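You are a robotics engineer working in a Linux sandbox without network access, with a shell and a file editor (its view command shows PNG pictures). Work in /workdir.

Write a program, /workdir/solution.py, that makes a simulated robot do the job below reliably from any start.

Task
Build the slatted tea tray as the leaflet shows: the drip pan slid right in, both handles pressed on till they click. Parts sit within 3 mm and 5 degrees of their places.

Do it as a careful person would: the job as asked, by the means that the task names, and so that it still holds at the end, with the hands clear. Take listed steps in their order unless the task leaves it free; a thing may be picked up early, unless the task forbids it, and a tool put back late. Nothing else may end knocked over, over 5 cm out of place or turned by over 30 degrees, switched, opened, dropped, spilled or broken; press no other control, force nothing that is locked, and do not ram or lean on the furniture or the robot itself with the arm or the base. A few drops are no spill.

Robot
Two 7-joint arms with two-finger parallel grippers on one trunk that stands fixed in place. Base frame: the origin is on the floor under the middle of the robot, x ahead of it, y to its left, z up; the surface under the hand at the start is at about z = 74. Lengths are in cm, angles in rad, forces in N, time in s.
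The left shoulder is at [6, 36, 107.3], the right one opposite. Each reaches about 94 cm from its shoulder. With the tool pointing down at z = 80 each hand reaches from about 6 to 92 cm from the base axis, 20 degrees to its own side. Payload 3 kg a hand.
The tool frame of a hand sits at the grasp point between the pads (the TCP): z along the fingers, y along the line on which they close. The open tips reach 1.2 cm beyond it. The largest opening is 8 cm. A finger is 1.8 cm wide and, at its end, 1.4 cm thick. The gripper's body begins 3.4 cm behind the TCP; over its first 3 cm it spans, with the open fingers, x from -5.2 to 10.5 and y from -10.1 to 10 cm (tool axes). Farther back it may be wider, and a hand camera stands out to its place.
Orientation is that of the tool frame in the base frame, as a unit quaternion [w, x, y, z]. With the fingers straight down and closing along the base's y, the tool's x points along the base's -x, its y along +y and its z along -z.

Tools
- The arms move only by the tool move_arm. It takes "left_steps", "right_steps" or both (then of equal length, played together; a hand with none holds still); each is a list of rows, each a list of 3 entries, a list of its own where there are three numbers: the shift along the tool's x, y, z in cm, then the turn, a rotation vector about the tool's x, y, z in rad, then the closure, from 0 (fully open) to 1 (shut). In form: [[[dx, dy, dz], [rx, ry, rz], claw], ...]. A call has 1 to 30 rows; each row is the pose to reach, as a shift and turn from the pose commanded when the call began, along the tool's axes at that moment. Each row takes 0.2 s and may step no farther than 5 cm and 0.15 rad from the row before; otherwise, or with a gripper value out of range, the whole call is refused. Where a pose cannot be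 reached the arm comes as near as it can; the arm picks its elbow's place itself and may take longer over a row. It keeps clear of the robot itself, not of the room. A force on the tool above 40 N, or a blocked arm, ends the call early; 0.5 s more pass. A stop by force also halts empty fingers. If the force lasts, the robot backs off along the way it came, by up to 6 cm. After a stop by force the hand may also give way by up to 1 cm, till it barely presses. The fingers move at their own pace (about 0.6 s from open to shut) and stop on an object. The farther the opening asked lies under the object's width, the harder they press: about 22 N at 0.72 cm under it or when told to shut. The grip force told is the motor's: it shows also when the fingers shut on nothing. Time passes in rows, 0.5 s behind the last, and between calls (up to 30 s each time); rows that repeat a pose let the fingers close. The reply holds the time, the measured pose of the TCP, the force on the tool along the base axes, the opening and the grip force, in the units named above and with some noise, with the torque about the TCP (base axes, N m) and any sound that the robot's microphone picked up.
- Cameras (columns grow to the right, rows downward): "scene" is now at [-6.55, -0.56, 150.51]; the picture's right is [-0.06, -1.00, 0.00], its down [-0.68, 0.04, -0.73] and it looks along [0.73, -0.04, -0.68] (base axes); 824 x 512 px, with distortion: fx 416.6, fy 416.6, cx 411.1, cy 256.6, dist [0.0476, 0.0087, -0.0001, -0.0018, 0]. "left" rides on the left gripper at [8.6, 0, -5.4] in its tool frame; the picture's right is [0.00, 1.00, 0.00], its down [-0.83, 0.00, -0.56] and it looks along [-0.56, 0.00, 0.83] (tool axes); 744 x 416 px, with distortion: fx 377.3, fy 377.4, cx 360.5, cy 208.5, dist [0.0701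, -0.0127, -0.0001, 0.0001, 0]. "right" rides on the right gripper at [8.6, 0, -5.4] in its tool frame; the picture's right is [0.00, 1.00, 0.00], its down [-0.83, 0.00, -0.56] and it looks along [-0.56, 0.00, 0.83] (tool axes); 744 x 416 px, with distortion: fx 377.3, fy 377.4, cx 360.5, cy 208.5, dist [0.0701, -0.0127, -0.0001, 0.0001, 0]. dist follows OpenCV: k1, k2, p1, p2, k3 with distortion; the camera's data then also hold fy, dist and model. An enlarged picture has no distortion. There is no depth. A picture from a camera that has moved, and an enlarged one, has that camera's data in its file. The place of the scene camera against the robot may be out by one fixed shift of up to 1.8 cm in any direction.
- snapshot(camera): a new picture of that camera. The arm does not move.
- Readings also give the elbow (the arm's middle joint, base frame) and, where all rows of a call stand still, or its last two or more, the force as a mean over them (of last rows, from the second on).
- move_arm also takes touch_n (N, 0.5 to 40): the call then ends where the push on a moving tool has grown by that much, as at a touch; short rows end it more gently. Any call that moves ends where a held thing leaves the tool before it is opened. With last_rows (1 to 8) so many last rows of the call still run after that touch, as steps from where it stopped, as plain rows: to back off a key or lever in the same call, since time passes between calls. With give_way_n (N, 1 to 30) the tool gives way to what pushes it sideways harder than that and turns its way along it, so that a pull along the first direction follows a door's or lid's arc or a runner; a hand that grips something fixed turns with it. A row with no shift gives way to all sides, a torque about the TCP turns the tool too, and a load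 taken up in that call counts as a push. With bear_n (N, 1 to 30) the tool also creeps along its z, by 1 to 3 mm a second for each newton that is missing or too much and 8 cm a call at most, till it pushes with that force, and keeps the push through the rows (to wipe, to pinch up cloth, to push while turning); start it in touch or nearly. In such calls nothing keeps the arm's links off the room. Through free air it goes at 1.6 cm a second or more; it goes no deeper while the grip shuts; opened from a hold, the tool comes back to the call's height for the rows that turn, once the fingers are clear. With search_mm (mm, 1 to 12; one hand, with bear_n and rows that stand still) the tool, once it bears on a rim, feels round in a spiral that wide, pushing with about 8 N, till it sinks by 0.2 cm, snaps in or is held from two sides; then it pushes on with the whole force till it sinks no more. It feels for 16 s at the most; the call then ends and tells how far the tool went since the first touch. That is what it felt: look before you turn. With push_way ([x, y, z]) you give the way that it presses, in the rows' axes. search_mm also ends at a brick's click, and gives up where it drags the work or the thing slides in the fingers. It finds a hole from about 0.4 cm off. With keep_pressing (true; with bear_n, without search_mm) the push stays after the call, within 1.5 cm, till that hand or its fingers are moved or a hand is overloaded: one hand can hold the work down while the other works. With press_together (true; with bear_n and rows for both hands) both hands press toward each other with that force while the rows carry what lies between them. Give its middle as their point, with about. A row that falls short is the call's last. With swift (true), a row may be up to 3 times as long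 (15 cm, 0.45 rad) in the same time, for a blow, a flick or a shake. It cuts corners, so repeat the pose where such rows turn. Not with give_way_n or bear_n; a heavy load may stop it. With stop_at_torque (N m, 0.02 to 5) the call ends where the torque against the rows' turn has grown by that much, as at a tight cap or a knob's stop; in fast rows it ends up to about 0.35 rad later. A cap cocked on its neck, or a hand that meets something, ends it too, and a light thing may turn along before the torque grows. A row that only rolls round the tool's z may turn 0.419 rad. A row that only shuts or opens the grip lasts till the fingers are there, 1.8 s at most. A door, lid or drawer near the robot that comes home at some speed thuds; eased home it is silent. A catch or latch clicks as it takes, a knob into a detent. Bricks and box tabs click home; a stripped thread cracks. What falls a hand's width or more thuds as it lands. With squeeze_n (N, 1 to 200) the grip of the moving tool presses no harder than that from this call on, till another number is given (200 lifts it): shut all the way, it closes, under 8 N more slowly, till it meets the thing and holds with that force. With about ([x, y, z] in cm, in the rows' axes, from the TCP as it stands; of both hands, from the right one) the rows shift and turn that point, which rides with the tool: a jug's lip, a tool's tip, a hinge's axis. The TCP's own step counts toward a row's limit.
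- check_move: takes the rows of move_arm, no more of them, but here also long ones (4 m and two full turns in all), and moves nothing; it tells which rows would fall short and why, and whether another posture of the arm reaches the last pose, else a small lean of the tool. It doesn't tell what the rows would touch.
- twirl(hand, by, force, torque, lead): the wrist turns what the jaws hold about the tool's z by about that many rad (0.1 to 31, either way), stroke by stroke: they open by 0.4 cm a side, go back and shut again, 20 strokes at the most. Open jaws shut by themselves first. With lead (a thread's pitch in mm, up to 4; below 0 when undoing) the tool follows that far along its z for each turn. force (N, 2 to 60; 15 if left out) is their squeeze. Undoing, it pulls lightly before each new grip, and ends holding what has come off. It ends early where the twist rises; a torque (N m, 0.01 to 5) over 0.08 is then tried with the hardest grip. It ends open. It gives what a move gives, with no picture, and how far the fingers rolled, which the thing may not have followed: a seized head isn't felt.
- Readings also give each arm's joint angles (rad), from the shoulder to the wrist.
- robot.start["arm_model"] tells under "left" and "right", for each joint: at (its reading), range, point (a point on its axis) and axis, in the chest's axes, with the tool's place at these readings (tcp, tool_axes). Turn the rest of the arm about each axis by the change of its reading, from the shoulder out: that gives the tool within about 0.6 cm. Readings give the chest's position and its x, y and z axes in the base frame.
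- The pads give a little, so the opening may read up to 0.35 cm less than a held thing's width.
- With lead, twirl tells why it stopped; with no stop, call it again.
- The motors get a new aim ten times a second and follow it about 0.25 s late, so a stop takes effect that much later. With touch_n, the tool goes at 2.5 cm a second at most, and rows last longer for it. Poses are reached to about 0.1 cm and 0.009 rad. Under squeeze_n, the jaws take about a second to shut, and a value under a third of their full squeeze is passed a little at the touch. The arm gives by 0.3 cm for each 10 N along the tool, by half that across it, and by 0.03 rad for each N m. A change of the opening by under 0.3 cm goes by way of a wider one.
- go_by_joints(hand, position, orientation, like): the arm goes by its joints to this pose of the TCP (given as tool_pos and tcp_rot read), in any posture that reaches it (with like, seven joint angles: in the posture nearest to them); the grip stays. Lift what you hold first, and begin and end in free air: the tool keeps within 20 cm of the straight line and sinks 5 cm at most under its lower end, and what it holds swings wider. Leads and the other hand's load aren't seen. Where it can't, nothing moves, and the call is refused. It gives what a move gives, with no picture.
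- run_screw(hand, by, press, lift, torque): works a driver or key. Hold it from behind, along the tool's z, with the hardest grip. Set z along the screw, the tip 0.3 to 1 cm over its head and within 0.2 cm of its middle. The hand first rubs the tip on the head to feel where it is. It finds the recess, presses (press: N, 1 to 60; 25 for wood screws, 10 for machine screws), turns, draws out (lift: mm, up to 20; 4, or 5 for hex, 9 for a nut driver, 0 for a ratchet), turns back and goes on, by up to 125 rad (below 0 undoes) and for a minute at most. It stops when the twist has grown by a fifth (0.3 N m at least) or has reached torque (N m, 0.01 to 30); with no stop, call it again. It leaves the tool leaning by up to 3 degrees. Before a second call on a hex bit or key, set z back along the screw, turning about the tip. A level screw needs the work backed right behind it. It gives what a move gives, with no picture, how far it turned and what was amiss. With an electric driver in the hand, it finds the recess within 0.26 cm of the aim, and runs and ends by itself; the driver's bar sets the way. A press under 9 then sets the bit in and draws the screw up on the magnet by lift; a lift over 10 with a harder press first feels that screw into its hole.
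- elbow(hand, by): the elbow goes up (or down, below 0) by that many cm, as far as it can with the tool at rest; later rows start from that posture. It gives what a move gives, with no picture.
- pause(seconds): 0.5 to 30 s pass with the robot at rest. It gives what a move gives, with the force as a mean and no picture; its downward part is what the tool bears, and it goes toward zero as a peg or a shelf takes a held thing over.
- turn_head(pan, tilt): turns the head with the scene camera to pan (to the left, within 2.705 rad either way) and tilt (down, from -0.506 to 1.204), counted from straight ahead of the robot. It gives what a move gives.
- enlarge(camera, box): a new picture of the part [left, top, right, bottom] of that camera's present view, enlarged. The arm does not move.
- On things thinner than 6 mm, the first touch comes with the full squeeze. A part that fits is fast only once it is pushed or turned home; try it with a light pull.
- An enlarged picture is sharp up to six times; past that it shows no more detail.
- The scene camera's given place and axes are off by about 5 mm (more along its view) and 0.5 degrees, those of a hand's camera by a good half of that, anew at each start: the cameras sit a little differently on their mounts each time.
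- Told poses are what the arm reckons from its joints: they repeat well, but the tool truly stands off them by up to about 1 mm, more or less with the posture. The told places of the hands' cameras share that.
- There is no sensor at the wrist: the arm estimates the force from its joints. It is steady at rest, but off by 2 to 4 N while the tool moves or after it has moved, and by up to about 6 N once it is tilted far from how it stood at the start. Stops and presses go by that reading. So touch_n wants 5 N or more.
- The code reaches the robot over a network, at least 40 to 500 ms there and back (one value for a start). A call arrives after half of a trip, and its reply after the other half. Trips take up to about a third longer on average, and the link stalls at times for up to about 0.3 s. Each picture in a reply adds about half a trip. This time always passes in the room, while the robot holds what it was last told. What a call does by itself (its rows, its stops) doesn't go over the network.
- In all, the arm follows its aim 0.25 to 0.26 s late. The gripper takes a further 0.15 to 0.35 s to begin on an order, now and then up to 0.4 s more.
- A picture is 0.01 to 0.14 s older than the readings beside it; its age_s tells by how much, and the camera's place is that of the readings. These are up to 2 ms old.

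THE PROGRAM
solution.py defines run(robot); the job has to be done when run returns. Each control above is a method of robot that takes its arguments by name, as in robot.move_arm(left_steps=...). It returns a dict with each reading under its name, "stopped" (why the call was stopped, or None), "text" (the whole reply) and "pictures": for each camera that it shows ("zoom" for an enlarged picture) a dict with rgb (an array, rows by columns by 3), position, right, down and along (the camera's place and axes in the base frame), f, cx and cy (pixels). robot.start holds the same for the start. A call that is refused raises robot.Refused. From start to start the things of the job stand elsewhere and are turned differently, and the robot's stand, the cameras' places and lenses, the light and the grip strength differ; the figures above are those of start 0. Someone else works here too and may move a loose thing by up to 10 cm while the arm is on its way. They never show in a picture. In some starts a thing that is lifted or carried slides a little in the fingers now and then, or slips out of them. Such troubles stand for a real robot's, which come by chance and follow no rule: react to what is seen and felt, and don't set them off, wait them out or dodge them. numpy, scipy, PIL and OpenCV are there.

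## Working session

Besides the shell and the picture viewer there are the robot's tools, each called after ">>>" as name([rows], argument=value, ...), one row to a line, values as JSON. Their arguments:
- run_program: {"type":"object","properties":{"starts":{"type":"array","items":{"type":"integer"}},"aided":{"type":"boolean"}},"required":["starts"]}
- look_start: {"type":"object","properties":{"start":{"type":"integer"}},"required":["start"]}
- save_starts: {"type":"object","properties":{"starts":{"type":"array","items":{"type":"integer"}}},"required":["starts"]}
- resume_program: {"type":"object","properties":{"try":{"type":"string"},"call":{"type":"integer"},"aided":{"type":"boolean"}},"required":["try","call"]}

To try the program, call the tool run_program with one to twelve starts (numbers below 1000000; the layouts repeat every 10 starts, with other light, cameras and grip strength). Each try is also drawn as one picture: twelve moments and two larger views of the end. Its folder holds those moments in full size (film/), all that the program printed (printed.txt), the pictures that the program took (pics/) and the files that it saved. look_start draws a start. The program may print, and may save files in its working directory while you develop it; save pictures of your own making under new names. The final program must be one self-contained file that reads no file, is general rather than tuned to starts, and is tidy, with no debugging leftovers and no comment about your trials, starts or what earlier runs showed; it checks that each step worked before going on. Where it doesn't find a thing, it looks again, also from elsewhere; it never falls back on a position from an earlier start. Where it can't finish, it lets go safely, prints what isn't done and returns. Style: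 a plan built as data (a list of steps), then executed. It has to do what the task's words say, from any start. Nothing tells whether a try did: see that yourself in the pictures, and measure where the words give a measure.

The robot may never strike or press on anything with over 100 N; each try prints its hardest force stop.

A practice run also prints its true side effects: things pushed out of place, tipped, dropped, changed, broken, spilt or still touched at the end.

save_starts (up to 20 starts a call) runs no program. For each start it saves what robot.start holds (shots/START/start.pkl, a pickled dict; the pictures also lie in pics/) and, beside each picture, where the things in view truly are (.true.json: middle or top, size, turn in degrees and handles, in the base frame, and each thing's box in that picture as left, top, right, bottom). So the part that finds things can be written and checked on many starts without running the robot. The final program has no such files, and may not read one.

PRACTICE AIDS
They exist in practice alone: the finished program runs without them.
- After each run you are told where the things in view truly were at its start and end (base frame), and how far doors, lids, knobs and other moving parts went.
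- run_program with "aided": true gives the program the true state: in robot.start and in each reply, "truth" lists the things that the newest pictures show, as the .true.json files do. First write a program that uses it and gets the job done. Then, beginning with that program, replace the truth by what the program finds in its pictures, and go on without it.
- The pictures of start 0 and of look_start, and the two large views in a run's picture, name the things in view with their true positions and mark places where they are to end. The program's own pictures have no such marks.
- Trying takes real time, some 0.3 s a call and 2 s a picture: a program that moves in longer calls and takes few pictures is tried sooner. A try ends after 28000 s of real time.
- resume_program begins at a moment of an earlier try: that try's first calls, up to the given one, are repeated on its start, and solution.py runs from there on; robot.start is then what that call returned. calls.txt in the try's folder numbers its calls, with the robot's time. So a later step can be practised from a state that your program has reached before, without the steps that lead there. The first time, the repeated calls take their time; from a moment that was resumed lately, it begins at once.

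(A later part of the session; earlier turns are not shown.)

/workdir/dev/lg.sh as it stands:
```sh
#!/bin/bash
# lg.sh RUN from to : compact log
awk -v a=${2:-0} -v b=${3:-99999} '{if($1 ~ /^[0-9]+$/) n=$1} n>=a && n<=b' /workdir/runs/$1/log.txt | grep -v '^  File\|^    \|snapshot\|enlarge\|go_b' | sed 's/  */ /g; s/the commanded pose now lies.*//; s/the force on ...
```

```bash
cd /workdir; dev/lg.sh 014_start30 18 120 210 | cut -c1-230; grep bearings runs/014_start31/log.txt
```

```text
18 r move 11 [ 79.96 -12.25 92.33 0.11 0.12 179.31] w 7.96 F [1.2, 0.8, -0.5] t 29.2 
 fit 8 frame [ 81.18 -10. 74.12 0. 0. -88.92] [0.92 0.94 0.87] 1051
 fit 13 frame [ 81.11 -9.23 74.12 0. 0. -88.91] [0.82 0.99 0.99] 790
 fit 15 frame [ 81.1 -9.86 74.12 0. 0. -88.91] [0.92 0.95 0.89] 1052
 fit 17 frame [ 82.02 -9.98 74.12 0. 0. -88.93] [0.95 0.94 0.81] 847
 fit 19 frame [ 82.14 -9.17 74.12 0. 0. -88.81] [0.87 0.84 0.41] 670
 fit 8 frame [ 81.62 -9.51 74.12 0. 0. -89.05] [0.92 0.96 0.91] 1050
 fit 13 frame [ 81.62 -9.51 74.12 0. 0. -89.05] [0.9 0.99 0.98] 784
 fit 15 frame [ 81.62 -9.51 74.12 0. 0. -89.05] [0.94 0.95 0.9 ] 1045
 fit 17 frame [ 81.62 -9.51 74.12 0. 0. -89.05] [0.85 0.93 0.82] 859
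 fit 19 frame [ 81.62 -9.51 74.12 0. 0. -89.05] [0.81 0.84 0.41] 671
20 r move 24 [ 64.99 -24.97 96. 0.23 0. -0.46] w 7.96 F [-0.1, 0.8, 0.8] t 36.8 
23 l move 9 [69.02 -8.79 95. -0.04 -0.11 39.05] w 8.0 F [-0.6, 1.3, 0.6] t 43.9 
25 l move 10 [ 72.44 -3.96 94.96 -0.11 -0.03 -31.1 ] w 8.0 F [-0.6, -0.1, 0.2] t 46.7 
27 l move 10 [ 75.08 1.33 94.98 -0.02 0.16 -101.45] w 8.0 F [0.1, -1.5, 0.1] t 49.5 
 fit 24 frame [ 81.23 -9.6 74.12 0. 0. -88.93] [0.57 0.95 0.83] 1022
 fit 26 frame [ 81.3 -9.35 74.12 0. 0. -88.65] [0.75 0.97 0.93] 932
 fit 28 frame [ 81.53 -9.3 74.12 0. 0. -88.81] [0.76 0.99 0.96] 782
 fit 24 frame [ 81.51 -9.5 74.12 0. 0. -88.6 ] [0.89 0.95 0.78] 1019
 fit 26 frame [ 81.51 -9.5 74.12 0. 0. -88.6 ] [0.95 0.98 0.96] 930
 fit 28 frame [ 81.51 -9.5 74.12 0. 0. -88.6 ] [0.9 0.99 0.98] 767
29 l move 14 [64.98 24.87 95.91 -0.11 0.34 -0.11] w 8.0 F [0.3, 0.1, -0.4] t 55.0 
 bearings level 74.12 mount [ 0.27 0.33 0.24 -0.26 0.09 0.18] [-0.04 0.15 -0.06 -0.19 0. -0.29] shift [-0.48 -1.78 -0.52] frame [ 81.62 -9.51 74.12 0. 0. -89.05]
 survey real 91 cpu 10 frame [ 81.62 -9.52 -88.5 ] pale s[61,24,127] pale s[70,22,82] bearer[78,-28,168] pale s[67,8,0] bearer[61,-32,87] dark s[83,15,7] dark s[83,19,170] dark s[82,6,5] pan[87,-43,92] handle[6
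## 32 moving: tip -0.5312911047778217 [ 57.65 -19.65 74.84 -78. 0. 45. ] [-5.5 0. 1.9 0. 0. 0. ] [ 52.45 -22.22 75.23 -78. 0. 45. ]
## 32 rolling the pale slat back
34 r move 10 [61.4 8.05 83.51 0. 0. 0.23] w 2.64 F [0.8, 0.3, 0.6] t 66.3 
 fit 35 pale slat [67.05 8.06 74.12 0. 0. -0.79] [0.99 0.97 0.88] 250
 sides {'pale slat': 1.97, 90: 1.4}
36 r move 2 [61.53 8.15 78.61 -0.11 -0. -0.57] w 2.64 F [-0.1, 0.7, 0.4] t 68.1 
37 r move 5 {'touch_n': 10.0} [61.57 8.15 75.98 0. 0. -0.57] w 2.64 F [0.6, 0.2, 2.0] t 69.8 
38 r move 1 [61.58 8.14 75.97 -0.11 -0. -1.15] w 1.2 F [0.2, 0.3, 1.4] t 71.0 
39 r move 24 [ 52.41 -22.25 86.21 -78.2 -0.16 45.13] w 1.2 F [0.7, 2.2, -1.2] t 76.5 
40 r move 26 {'touch_n': 10.0} [ 52.43 -22.24 78.48 -77.85 0.07 44.97] w 1.2 F [1.2, 2.8, 1.6] t 82.2 
41 r move 11 {'touch_n': 10.0} [ 52.46 -22.18 75.22 -77.85 0.07 44.97] w 1.2 F [-0.2, 1.6, 1.3] t 85.0 
42 r move 1 [ 52.46 -22.18 75.23 -77.85 0.07 44.97] w 2.6 F [-0.2, 1.6, 1.2] t 86.1 
43 r move 7 [ 49.71 -19.45 75.24 -77.85 0.07 44.97] w 2.6 F [2.3, 0.3, 0.2] t 88.1 
44 r move 23 [ 64.98 -25.06 96.01 0.23 -0.11 -0.11] w 2.6 F [-1.6, 1.0, 0.2] t 93.3 
45 r move 1 [ 64.96 -25.04 96.02 0.11 -0.23 -0. ] w 2.6 F [-1.4, 0.8, 0.2] t 94.2 
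 survey real 144 cpu 15 frame [ 81.62 -9.52 -88.53] pale s[61,24,127] pale s[70,22,82] bearer[78,-28,168] bearer[61,-32,87] dark s[83,15,7] dark s[82,6,5] dark s[83,19,170] pan[87,-43,92] pale s[57,-19,45] hand
## 47 moving: found 0 [ 56.72 -19.24 74.12 0. 0. 44.87]
49 r move 7 [ 56.74 -19.2 83.6 0.11 -0.04 44.92] w 2.6 F [0.1, 0.6, 0.3] t 104.4 
 fit 50 ('pale slat', 90) [ 57.09 -18.96 74.12 0. 0. -135.53] [0.85 0.9 0.6 ] 328
 sides {'pale slat': 1.0, 90: 1.75}
51 r move 7 [ 64.92 -24.96 95.95 0.11 0.11 -0.23] w 2.6 F [-0.3, 1.4, -0.8] t 106.9 
 survey real 162 cpu 19 frame [ 81.62 -9.52 -88.55] pale s[61,24,127] pale s[70,22,82] bearer[78,-28,168] bearer[61,-32,87] dark s[83,15,7] dark s[82,6,5] dark s[83,19,170] pan[87,-43,92] pale s90[57,-19,-136] 
## 53 moving: found 90 [ 57.09 -18.96 74.12 0. 0. -135.53]
## 53 moving: turn [ 57.57 -10.93 75.02 -78. 0. 135. ] [ 5.5 0. 1.7 0. 0. 180. ] [ 52.5 -8.22 75.37 78. 0. -45. ]
## 53 rolling the pale slat back
55 r move 7 [ 53.11 -22.77 83.28 -0.26 -0.02 44.56] w 2.7 F [0.1, 0.3, 0.0] t 117.0 
 fit 56 ('pale slat', 90) [ 57.03 -19.06 74.12 0. 0. -135.71] [0.94 0.88 0.83] 330
 sides {90: 1.82, 'pale slat': 1.03}
57 r move 2 [ 53.09 -22.92 78.41 0.04 0.11 44.05] w 2.7 F [0.5, 1.3, 1.6] t 118.6 
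58 r move 5 {'touch_n': 10.0} [ 53.09 -22.96 75.84 -0.06 0.15 44.05] w 2.7 F [0.2, 0.2, 1.6] t 120.2 
59 r move 1 [ 53.09 -22.97 75.85 -0.06 0.15 44.05] w 1.46 F [0.2, 0.2, 1.5] t 121.6 
60 r move 26 [ 51.96 -10.38 78.48 67.02 0.33 -31.79] w 1.46 F [-1.3, -1.0, 0.3] t 127.5 
61 r move 5 [ 52.45 -8.23 86.4 77.85 0.08 -44.82] w 1.46 F [0.1, -0.3, -1.0] t 129.1 
62 r move 26 {'touch_n': 10.0} [ 52.5 -8.18 78.67 77.85 0.08 -44.82] w 1.46 F [-0.2, 0.4, 1.2] t 134.9 
63 r move 11 {'touch_n': 10.0} [ 52.55 -8.18 75.35 78.03 0.02 -45.25] w 1.46 F [-0.7, -0.9, 1.0] t 137.7 
64 r move 1 [ 52.55 -8.18 75.36 77.88 -0.04 -45.25] w 2.68 F [-0.6, -1.1, 1.0] t 139.4 
65 r move 7 [ 49.67 -10.95 75.39 77.88 -0.04 -45.25] w 2.68 F [1.0, -0.5, 0.1] t 141.4 
66 r move 23 [ 64.93 -25.1 96. 0. 0. 0. ] w 2.68 F [-1.0, 1.0, 1.6] t 146.7 
67 r move 1 [ 64.92 -25.03 96.02 0.11 -0.11 -0.11] w 2.68 F [-0.5, 0.8, 1.4] t 147.5 
 survey real 223 cpu 23 frame [ 81.62 -9.52 -88.54] pale s[61,24,127] pale s[70,22,82] bearer[61,-32,87] bearer[78,-28,168] dark s[82,6,5] dark s[83,15,7] dark s[83,19,170] pan[87,-43,92] pale s[57,-12,135] han
## 69 moving: found 0 [ 56.98 -11.69 74.12 0. 0. 135.29]
71 r move 20 [ 56.96 -11.67 83.56 0.02 0.26 135.33] w 2.68 F [-0.5, -0.4, 0.7] t 161.6 
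 fit 72 pale slat [ 57.21 -11.55 74.12 0. 0. -45.68] [0.99 0.96 0.75] 306
 sides {'pale slat': 1.95, 90: 1.19}
## 72 moving: tip -1.3668015573632208 [ 57.7 -18.3 74.82 -78. 0. 135. ] [ 5.6 0. 1.85 0. 0. 180. ] [ 52.46 -15.62 75.21 78. 0. -45. ]
## 72 rolling the bearer back
73 r move 26 [ 60.58 -23.21 87.12 0.16 0.2 -49.29] w 2.68 F [-0.5, -0.2, -0.2] t 168.4 
74 r move 7 [ 61.4 -26.12 83.48 -0.16 -0. -93.4 ] w 2.68 F [-0.4, 0.3, -0.4] t 170.4 
 fit 75 bearer [ 61.18 -31.42 74.12 0. 0. -93.7 ] [0.91 0.97 0.85] 530
 sides {'bearer': 1.88, 90: 1.05, 180: 1.94}
76 r move 2 [ 61.59 -25.84 78.56 -0.16 -0.17 -93.81] w 2.68 F [-1.1, 0.8, 1.4] t 172.7 
77 r move 5 {'touch_n': 10.0} [ 61.55 -25.84 75.95 -0.16 -0.17 -93.73] w 2.68 F [-0.5, 1.1, 0.8] t 174.3 
78 r move 1 [ 61.54 -25.86 75.95 0.25 -0.23 -93.81] w 1.22 F [0.0, 1.2, 0.3] t 175.7 
79 r move 25 [ 52.41 -15.69 86.18 78.03 0.06 -44.9 ] w 1.22 F [1.7, 0.1, -0.1] t 181.4 
80 r move 26 {'touch_n': 10.0} [ 52.47 -15.64 78.49 78.03 0.06 -44.9 ] w 1.22 F [0.5, 1.0, 0.1] t 187.3 
81 r move 11 {'touch_n': 10.0} [ 52.45 -15.62 75.21 78.03 0.06 -44.9 ] w 1.22 F [0.9, 0.8, 1.6] t 190.1 
82 r move 1 [ 52.46 -15.63 75.21 78.03 0.06 -44.9 ] w 2.62 F [0.8, 0.8, 1.6] t 191.3 
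83 r move 7 [ 49.71 -18.41 75.24 78.03 0.06 -44.9 ] w 2.62 F [1.0, -0.1, -0.5] t 193.4 
84 r move 23 [ 65. -25.06 96. 0. 0. -0.11] w 2.62 F [-1.0, -0.3, 0.2] t 198.6 
85 r move 1 [ 64.97 -25.03 95.97 0. -0.11 -0.11] w 2.62 F [-1.0, -0.2, 0.2] t 199.4 
 survey real 301 cpu 29 frame [ 81.62 -9.52 -88.5 ] pale s[61,24,127] pale s[70,22,82] bearer[78,-28,168] dark s[83,15,7] dark s[82,6,5] dark s[83,19,170] pan[87,-43,92] pale s[57,-12,135] bearer[57,-19,136] ha
## 87 moving: found 0 [ 56.75 -18.92 74.12 0. 0. 135.52]
89 r move 20 [ 56.74 -18.9 83.49 0.09 -0.21 135.59] w 2.62 F [-0.1, 0.8, 2.5] t 212.6 
 fit 90 ('bearer', 90) [ 57.1 -19.06 74.12 0. 0. -44.98] [0.81 0.8 0.87] 374
 sides {'bearer': 0.77, 90: 1.61, 180: 0.73}
91 r move 20 [ 64.99 -25.01 95.95 -0. -0.11 0.11] w 2.62 F [-0.2, 0.7, 0.6] t 218.3 
 survey real 327 cpu 34 frame [ 81.62 -9.52 -88.53] pale s[61,24,127] pale s[70,22,82] bearer[78,-28,168] dark s[83,15,7] dark s[82,6,5] dark s[83,19,170] pan[87,-43,92] pale s[57,-12,135] bearer90[57,-19,-45] 
## 93 moving: found 90 [ 57.1 -19.06 74.12 0. 0. -44.98]
## 93 moving: turn [ 57.58 -18.42 75.09 -78. 0. 135. ] [ 5.5 0. 1.7 0. 0. 180. ] [ 52.51 -15.71 75.44 78. 0. -45. ]
## 93 rolling the bearer back
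95 r move 20 [ 60.99 -22.97 83.31 0.11 0.04 134.97] w 2.82 F [-0.5, 1.4, 1.2] t 230.9 
 fit 96 ('bearer', 90) [ 57.08 -18.99 74.12 0. 0. -44.95] [0.84 0.87 0.57] 441
 sides {90: 1.71, 'bearer': 0.8, 180: 0.89}
97 r move 2 [ 60.95 -22.88 78.4 0.11 0.04 134.87] w 2.82 F [-1.0, 0.8, 1.1] t 233.3 
98 r move 5 {'touch_n': 10.0} [ 60.96 -22.82 75.83 0.11 0.04 134.87] w 2.82 F [-0.1, 0.8, 0.6] t 234.9 
99 r move 1 [ 60.95 -22.83 75.83 0.11 0.04 134.87] w 1.68 F [-0.4, 0.9, 0.6] t 236.1 
100 r move 26 [ 52.98 -22.65 80.07 43.85 0.08 35.03] w 1.68 F [0.8, -1.1, -0.3] t 242.0 
101 r move 20 [ 52.44 -15.78 86.52 78.03 0.02 -45.25] w 1.68 F [0.2, -0.5, 0.1] t 246.7 
102 r move 26 {'touch_n': 10.0} [ 52.51 -15.71 78.69 78.03 0.02 -45.25] w 1.68 F [1.1, -0.3, 0.7] t 252.5 
103 r move 11 {'touch_n': 10.0} [ 52.57 -15.71 75.48 78.03 0.02 -45.25] w 1.68 F [0.3, -0.3, 0.7] t 255.3 
104 r move 1 [ 52.57 -15.71 75.48 77.98 -0.02 -44.63] w 2.88 F [0.1, -0.3, 0.6] t 256.5 
105 r move 7 [ 49.77 -18.46 75.49 78.01 -0.08 -44.55] w 2.88 F [0.7, 0.2, 0.2] t 258.5 
106 r move 23 [ 64.93 -25.08 95.98 0.23 -0.12 0.23] w 2.88 F [-0.2, -0.8, 0.6] t 263.8 
107 r move 1 [ 64.93 -25.06 95.98 0.34 -0.11 0.11] w 2.88 F [-0.2, -1.0, 0.3] t 264.6 
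 survey real 402 cpu 39 frame [ 81.61 -9.52 -88.53] pale s[61,24,127] pale s[70,22,82] bearer[78,-28,168] dark s[83,15,7] dark s[82,6,5] dark s[83,19,170] bearer[57,-19,136] pan[87,-43,92] pale s[57,-12,135] ha
## 109 moving: found 0 [ 57.08 -19.18 74.12 0. 0. 135.84]
111 r move 20 [ 57.07 -19.12 83.47 -0.09 0.21 135.69] w 2.58 F [0.0, 0.1, 1.8] t 277.2 
 fit 112 bearer [ 57.14 -18.99 74.12 0. 0. 135.12] [0.95 0.97 0.87] 421
 sides {'bearer': 1.92, 90: 0.98, 180: 1.89}
113 r move 15 [66.18 -7.87 84.51 0.11 -0.04 42.31] w 2.58 F [-1.0, -0.7, -0.9] t 281.9 
 fit 114 handle [ 66.33 -7.84 74.12 0. 0. -137.55] [0.9 0.86 0.47] 191
 sides {'handle': 1.75, 90: 1.01, 180: 1.44}
115 r move 2 [66.31 -7.82 79.65 0.21 -0.08 42.45] w 2.58 F [-1.2, 0.9, 0.7] t 283.5 
116 r move 5 {'touch_n': 10.0} [66.37 -7.9 77.03 0.21 -0.08 42.45] w 2.58 F [0.2, 1.0, 1.7] t 285.1 
117 r move 1 [66.29 -7.89 77.02 0.21 -0.08 42.45] w 1.3 F [0.5, 0.8, 1.1] t 286.4 
118 r move 5 [66.35 -7.83 79.55 22.13 -0.14 42.9 ] w 1.3 F [-0.2, -0.4, 0.5] t 288.1 stopped in row 5 (right hand): the force on the tool passed its limit at 40 N (the readings are from after the stop); the com
Traceback (most recent call last):
<run_path>.Trouble: the right hand did not get there (stopped in row 5 (right hand): the force on the tool passed its limit at 40 N (the readings are from after the stop); the commanded pose is now the measured

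   bearings level 74.16 mount [-0.23  0.06 -0.25  0.05 -0.16  0.13] [ 0.19  0.01 -0.59  0.02 -0.27  0.22] shift [-0.21 -0.33 -0.91] frame [  80.4    -7.01   74.16    0.      0.   -102.53]
```

View /workdir/runs/014_start30/film.png

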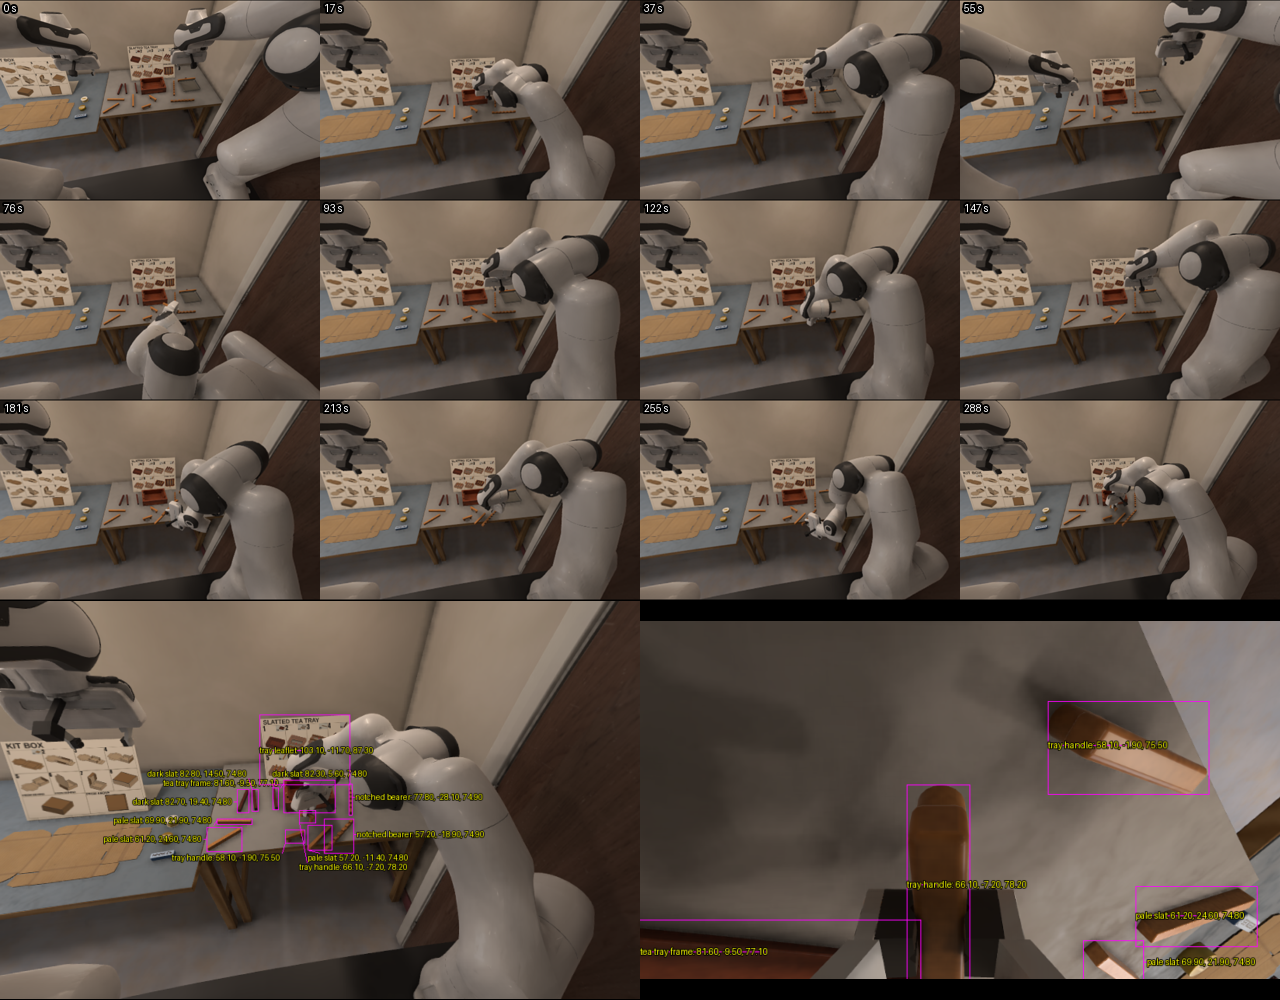

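```bash
cd /workdir && wc -l src/*.py dev/*.py && cat src/a_geometry.py
```

```text
   219 src/a_geometry.py
   383 src/b_vision.py
   192 src/c_arms.py
   220 src/d_table.py
   553 src/e_job.py
    55 dev/base0.py
    23 dev/col.py
    79 dev/fit0.py
     7 dev/lay.py
    21 dev/lay2.py
    41 dev/m1.py
    24 dev/m2.py
    43 dev/m3.py
    29 dev/ov.py
    10 dev/raw.py
    15 dev/show.py
     4 dev/sub.py
    12 dev/t2.py
    10 dev/t_cal.py
    18 dev/t_edge.py
    45 dev/t_plan.py
    38 dev/t_survey.py
    18 dev/t_turn.py
    61 dev/tail.py
    35 dev/x_exp.py
     3 dev/x_handles.py
  2158 total
"""Build the slatted tea tray: drip pan, bearers, dark slats, pale slats, handles.

Lengths are in cm and angles in degrees. A pose is a 4 x 4 matrix; a part's own axes have their
origin under its middle, x along its length and z up.
"""
import collections
import contextlib
import copy
import functools
import itertools
from dataclasses import dataclass

import cv2
import numpy as np
from scipy import ndimage, optimize
from scipy.spatial.transform import Rotation

inv = np.linalg.inv
X, Y, Z, ROLL, PITCH, YAW = range(6)


# ---------------------------------------------------------------- poses

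def rigid(x=0.0, y=0.0, z=0.0, roll=0.0, pitch=0.0, yaw=0.0):
    pose = np.eye(4)
    pose[:3, :3] = Rotation.from_euler("xyz", (roll, pitch, yaw), degrees=True).as_matrix()
    pose[:3, 3] = x, y, z
    return pose


def numbers(pose):
    """The six numbers from which rigid() makes this pose."""
    return np.r_[pose[:3, 3], Rotation.from_matrix(pose[:3, :3]).as_euler("xyz", degrees=True)]


def carry(pose, points):
    """The points as a pose, or as each of a stack of poses, places them."""
    return np.asarray(points, float) @ np.swapaxes(pose[..., :3, :3], -1, -2) + pose[..., None, :3, 3]


def raised(pose, height):
    return rigid(z=height) @ pose


def heading(pose):
    return np.degrees(np.arctan2(pose[..., 1, 0], pose[..., 0, 0]))


def wrap(angle):
    return (angle + 180.0) % 360.0 - 180.0


def apart(a, b):
    """Level distance between two poses."""
    return np.linalg.norm(a[..., :2, 3] - b[..., :2, 3], axis=-1)


def turn_between(a, b):
    return np.abs(wrap(heading(a) - heading(b)))


def tilted(point, **angles):
    """A turn about the given point."""
    return rigid(*point) @ rigid(**angles) @ inv(rigid(*point))


def box(x0, x1, y0, y1, z0, z1):
    return np.sort([[x0, y0, z0], [x1, y1, z1]], axis=0)


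def around(blocks):
    return np.array([blocks[:, 0].min(0), blocks[:, 1].max(0)])


def corners(block):
    return np.array(list(itertools.product(*block.T)))


def underside(block, spacing):
    """Points that cover the bottom of a box."""
    x, y = (np.linspace(a, b, int((b - a) / spacing) + 2) for a, b in block.T[:2])
    return np.array([(a, b, block[0, Z]) for a in x for b in y])


def hull(points):
    return cv2.convexHull(np.ascontiguousarray(points[:, :2], np.float32))[:, 0]


def crosses(boxes, points, eye, start=0.0):
    """Which of the sight lines from points to eye meet one of the boxes, beyond the share start."""
    way = eye - points
    way = np.where(np.abs(way) < 1e-9, 1e-9, way)[:, None]
    a, b = (boxes[:, 0] - points[:, None]) / way, (boxes[:, 1] - points[:, None]) / way
    enter, leave = np.minimum(a, b).max(2), np.maximum(a, b).min(2)
    return ((enter < leave) & (leave > start) & (enter < 1.0)).any(1)


# ---------------------------------------------------------------- the parts of the kit

class Shape:
    """A part as a union of boxes, with points along its edges for fitting it to pictures.

    wood: boxes in the part's colour; turned: round pieces in that colour, which give no edges;
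    tin: boxes of which only the top rim is fitted; extra: pieces that only take up room.
    """

    def __init__(self, colour, wood, turned=(), tin=(), extra=(), bevel=0.04, spacing=0.25):
        self.colour, self.period = colour, 360.0 if tin else 180.0
        self.coloured = np.array([*wood, *turned], float)
        self.boxes = np.array([*wood, *turned, *tin, *extra], float)
        self.bounds, self.body = around(self.boxes), around(self.boxes[:len(self.boxes) - len(extra)])
        self.upright = np.eye(4)
        edges = [self._edges(block, bevel, spacing) for block in wood]
        edges += [self._rim(block, spacing) for block in tin]
        self.points, self.along, self.outward = (np.concatenate(e) for e in zip(*edges))

    @functools.cache
    def rolled(self, roll):
        """The shape as it lies after a roll about its length; its upright tells where the part's own axes went."""
        low, high = np.sort(carry(rigid(roll=roll), self.bounds), axis=0)
        other, pose = copy.copy(self), rigid(0.0, -(low[Y] + high[Y]) / 2, -low[Z], roll)
        other.boxes, other.coloured, other.bounds, other.body = (
            np.sort(carry(pose, blocks), axis=-2) for blocks in (self.boxes, self.coloured, self.bounds, self.body))
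        other.along, other.outward = self.along @ pose[:3, :3].T, self.outward @ pose[:3, :3].T
        other.points, other.upright = carry(pose, self.points), pose
        other.period = 360.0 if roll == 90 and len(self.boxes) > 1 else 180.0
        return other

    def _edges(self, block, bevel, spacing):
        points, along, outward = [], [], []
        for axis in range(3):
            a, b = np.eye(3)[(axis + 1) % 3], np.eye(3)[(axis + 2) % 3]
            count = max(1, int((block[1, axis] - block[0, axis]) / spacing))
            share = np.outer((np.arange(count) + 0.5) / count, np.eye(3)[axis])
            sides = np.array([a + b, a - b, b - a, -a - b])
            for corner in (0 * a, a, b, a + b):
                line = block[0] + (share + corner) * (block[1] - block[0])
                probes = (line[:, None] + 0.02 * sides)[:, :, None]
                solid = ((probes > self.boxes[:, 0]) & (probes < self.boxes[:, 1])).all(3).any(2)
                edge = solid.sum(1) % 2 == 1
                out = -(solid[edge] @ sides) / np.sqrt(2)
                points.append(line[edge] - 0.41 * bevel * out * (solid[edge].sum(1) == 1)[:, None])
                along.append(np.tile(np.eye(3)[axis], (edge.sum(), 1)))
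                outward.append(out)
        return np.concatenate(points), np.concatenate(along), np.concatenate(outward)

    @staticmethod
    def _rim(block, spacing):
        (x0, y0, _), (x1, y1, top) = block
        ends = [((x, y0 + 1), (x, y1 - 1)) for x in (x0, x1)] + [((x0 + 1, y1), (x1 - 1, y1))]
        lines = [np.linspace(a, b, int(np.hypot(*np.subtract(b, a)) / spacing / 2)) for a, b in ends]
        flat = np.concatenate(lines)
        along = np.concatenate([np.tile(np.eye(3)[k], (len(line), 1)) for k, line in zip((1, 1, 0), lines)])
        return np.c_[flat, np.full(len(flat), top)], along, np.tile([0.0, 0.0, 1.0], (len(flat), 1))


WALL_TOP, DOWEL_TOP, FLOOR_TOP, POCKET_FLOOR = 5.2, 6.2, 0.5, 2.6
BEARER_Y, DOWEL_X, DOWEL_Y = 4.2, 9.85, 2.5
BEARER_HEIGHT, NOTCH_FLOOR, SLAT_HEIGHT, HANDLE_HEIGHT = 1.75, 1.0, 1.6, 3.0
NOTCH_X = [2.8 * (k - 2.5) for k in range(6)]


def frame_shape():
    wood = [box(-10.65, 10.65, -8, 8, 0, FLOOR_TOP), box(-9.05, 9.05, 6.8, 8, FLOOR_TOP, WALL_TOP),
            box(-9.05, 9.05, -8, -6.8, 2.55, WALL_TOP)]
    for s in (-1, 1):
        wood += [box(9.75 * s, 10.65 * s, -8, 8, FLOOR_TOP, WALL_TOP),
                 box(9.05 * s, 9.75 * s, -8, 8, FLOOR_TOP, 2.55),
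                 box(8.0 * s, 9.05 * s, -8, 6.8, FLOOR_TOP, 2.55)]
        wood += [box(9.05 * s, 9.75 * s, y0, y1, 2.55, WALL_TOP)
                 for y0, y1 in ((-8, -4.91), (-3.49, 3.49), (4.91, 8))]
    dowels = [box(x - 0.33, x + 0.33, y - 0.33, y + 0.33, WALL_TOP, DOWEL_TOP)
              for x in (-DOWEL_X, DOWEL_X) for y in (-DOWEL_Y, DOWEL_Y)]
    return Shape("frame", wood, extra=dowels, spacing=0.35)


def bearer_shape():
    ends = [-9.69] + [x + s * 0.71 for x in NOTCH_X for s in (-1, 1)] + [9.69]
    teeth = [box(a, b, -0.65, 0.65, NOTCH_FLOOR, BEARER_HEIGHT) for a, b in zip(ends[::2], ends[1::2])]
    return Shape("pale", [box(-9.69, 9.69, -0.65, 0.65, 0, NOTCH_FLOOR)] + teeth, spacing=0.2)


SLAT = [box(-6.7, 6.7, -0.65, 0.65, 0, SLAT_HEIGHT)]
SHAPES = {
    "frame": frame_shape(),
    "pan": Shape("pale", [box(-8.6, 8.6, -0.6, 0.6, 0, 2.6)], tin=[box(-7.86, 7.86, 0.6, 15.2, 0, 1.8)],
                 extra=[box(-0.85, 0.85, -2.6, -0.6, 0.45, 2.15)]),
    "bearer": bearer_shape(),
    "dark slat": Shape("dark", SLAT, spacing=0.15),
    "pale slat": Shape("pale", SLAT, spacing=0.15),
    "handle": Shape("pale", [box(-3.8, 3.8, -0.7, 0.7, 1.8, HANDLE_HEIGHT)],
                    turned=[box(x - 0.7, x + 0.7, -0.7, 0.7, 0, 1.8) for x in (-DOWEL_Y, DOWEL_Y)],
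                    bevel=0.2, spacing=0.12),
}
ROLLS = {"frame": (), "pan": (), "bearer": (90, 180), "dark slat": (90,), "pale slat": (90,), "handle": (90, 180)}


@dataclass(eq=False)
class Part:
    kind: str
    pose: np.ndarray
    roll: int = 0       # 90 if it lies on its side, 180 if on its back

    @property
    def shape(self):
        return SHAPES[self.kind].rolled(self.roll) if self.roll else SHAPES[self.kind]

    def at(self, pose):
        return Part(self.kind, pose, self.roll)

    def solid(self):
        return self.pose, self.shape.boxes

    def overlaps(self, other):
        return cv2.intersectConvexConvex(self.outline(), other.outline())[0] > 0

    def outline(self, margin=0.0):
        """The corners of its footprint on the table."""
        return hull(carry(self.pose, corners(self.shape.bounds + margin * np.array([[-1.0], [1.0]]))))
```

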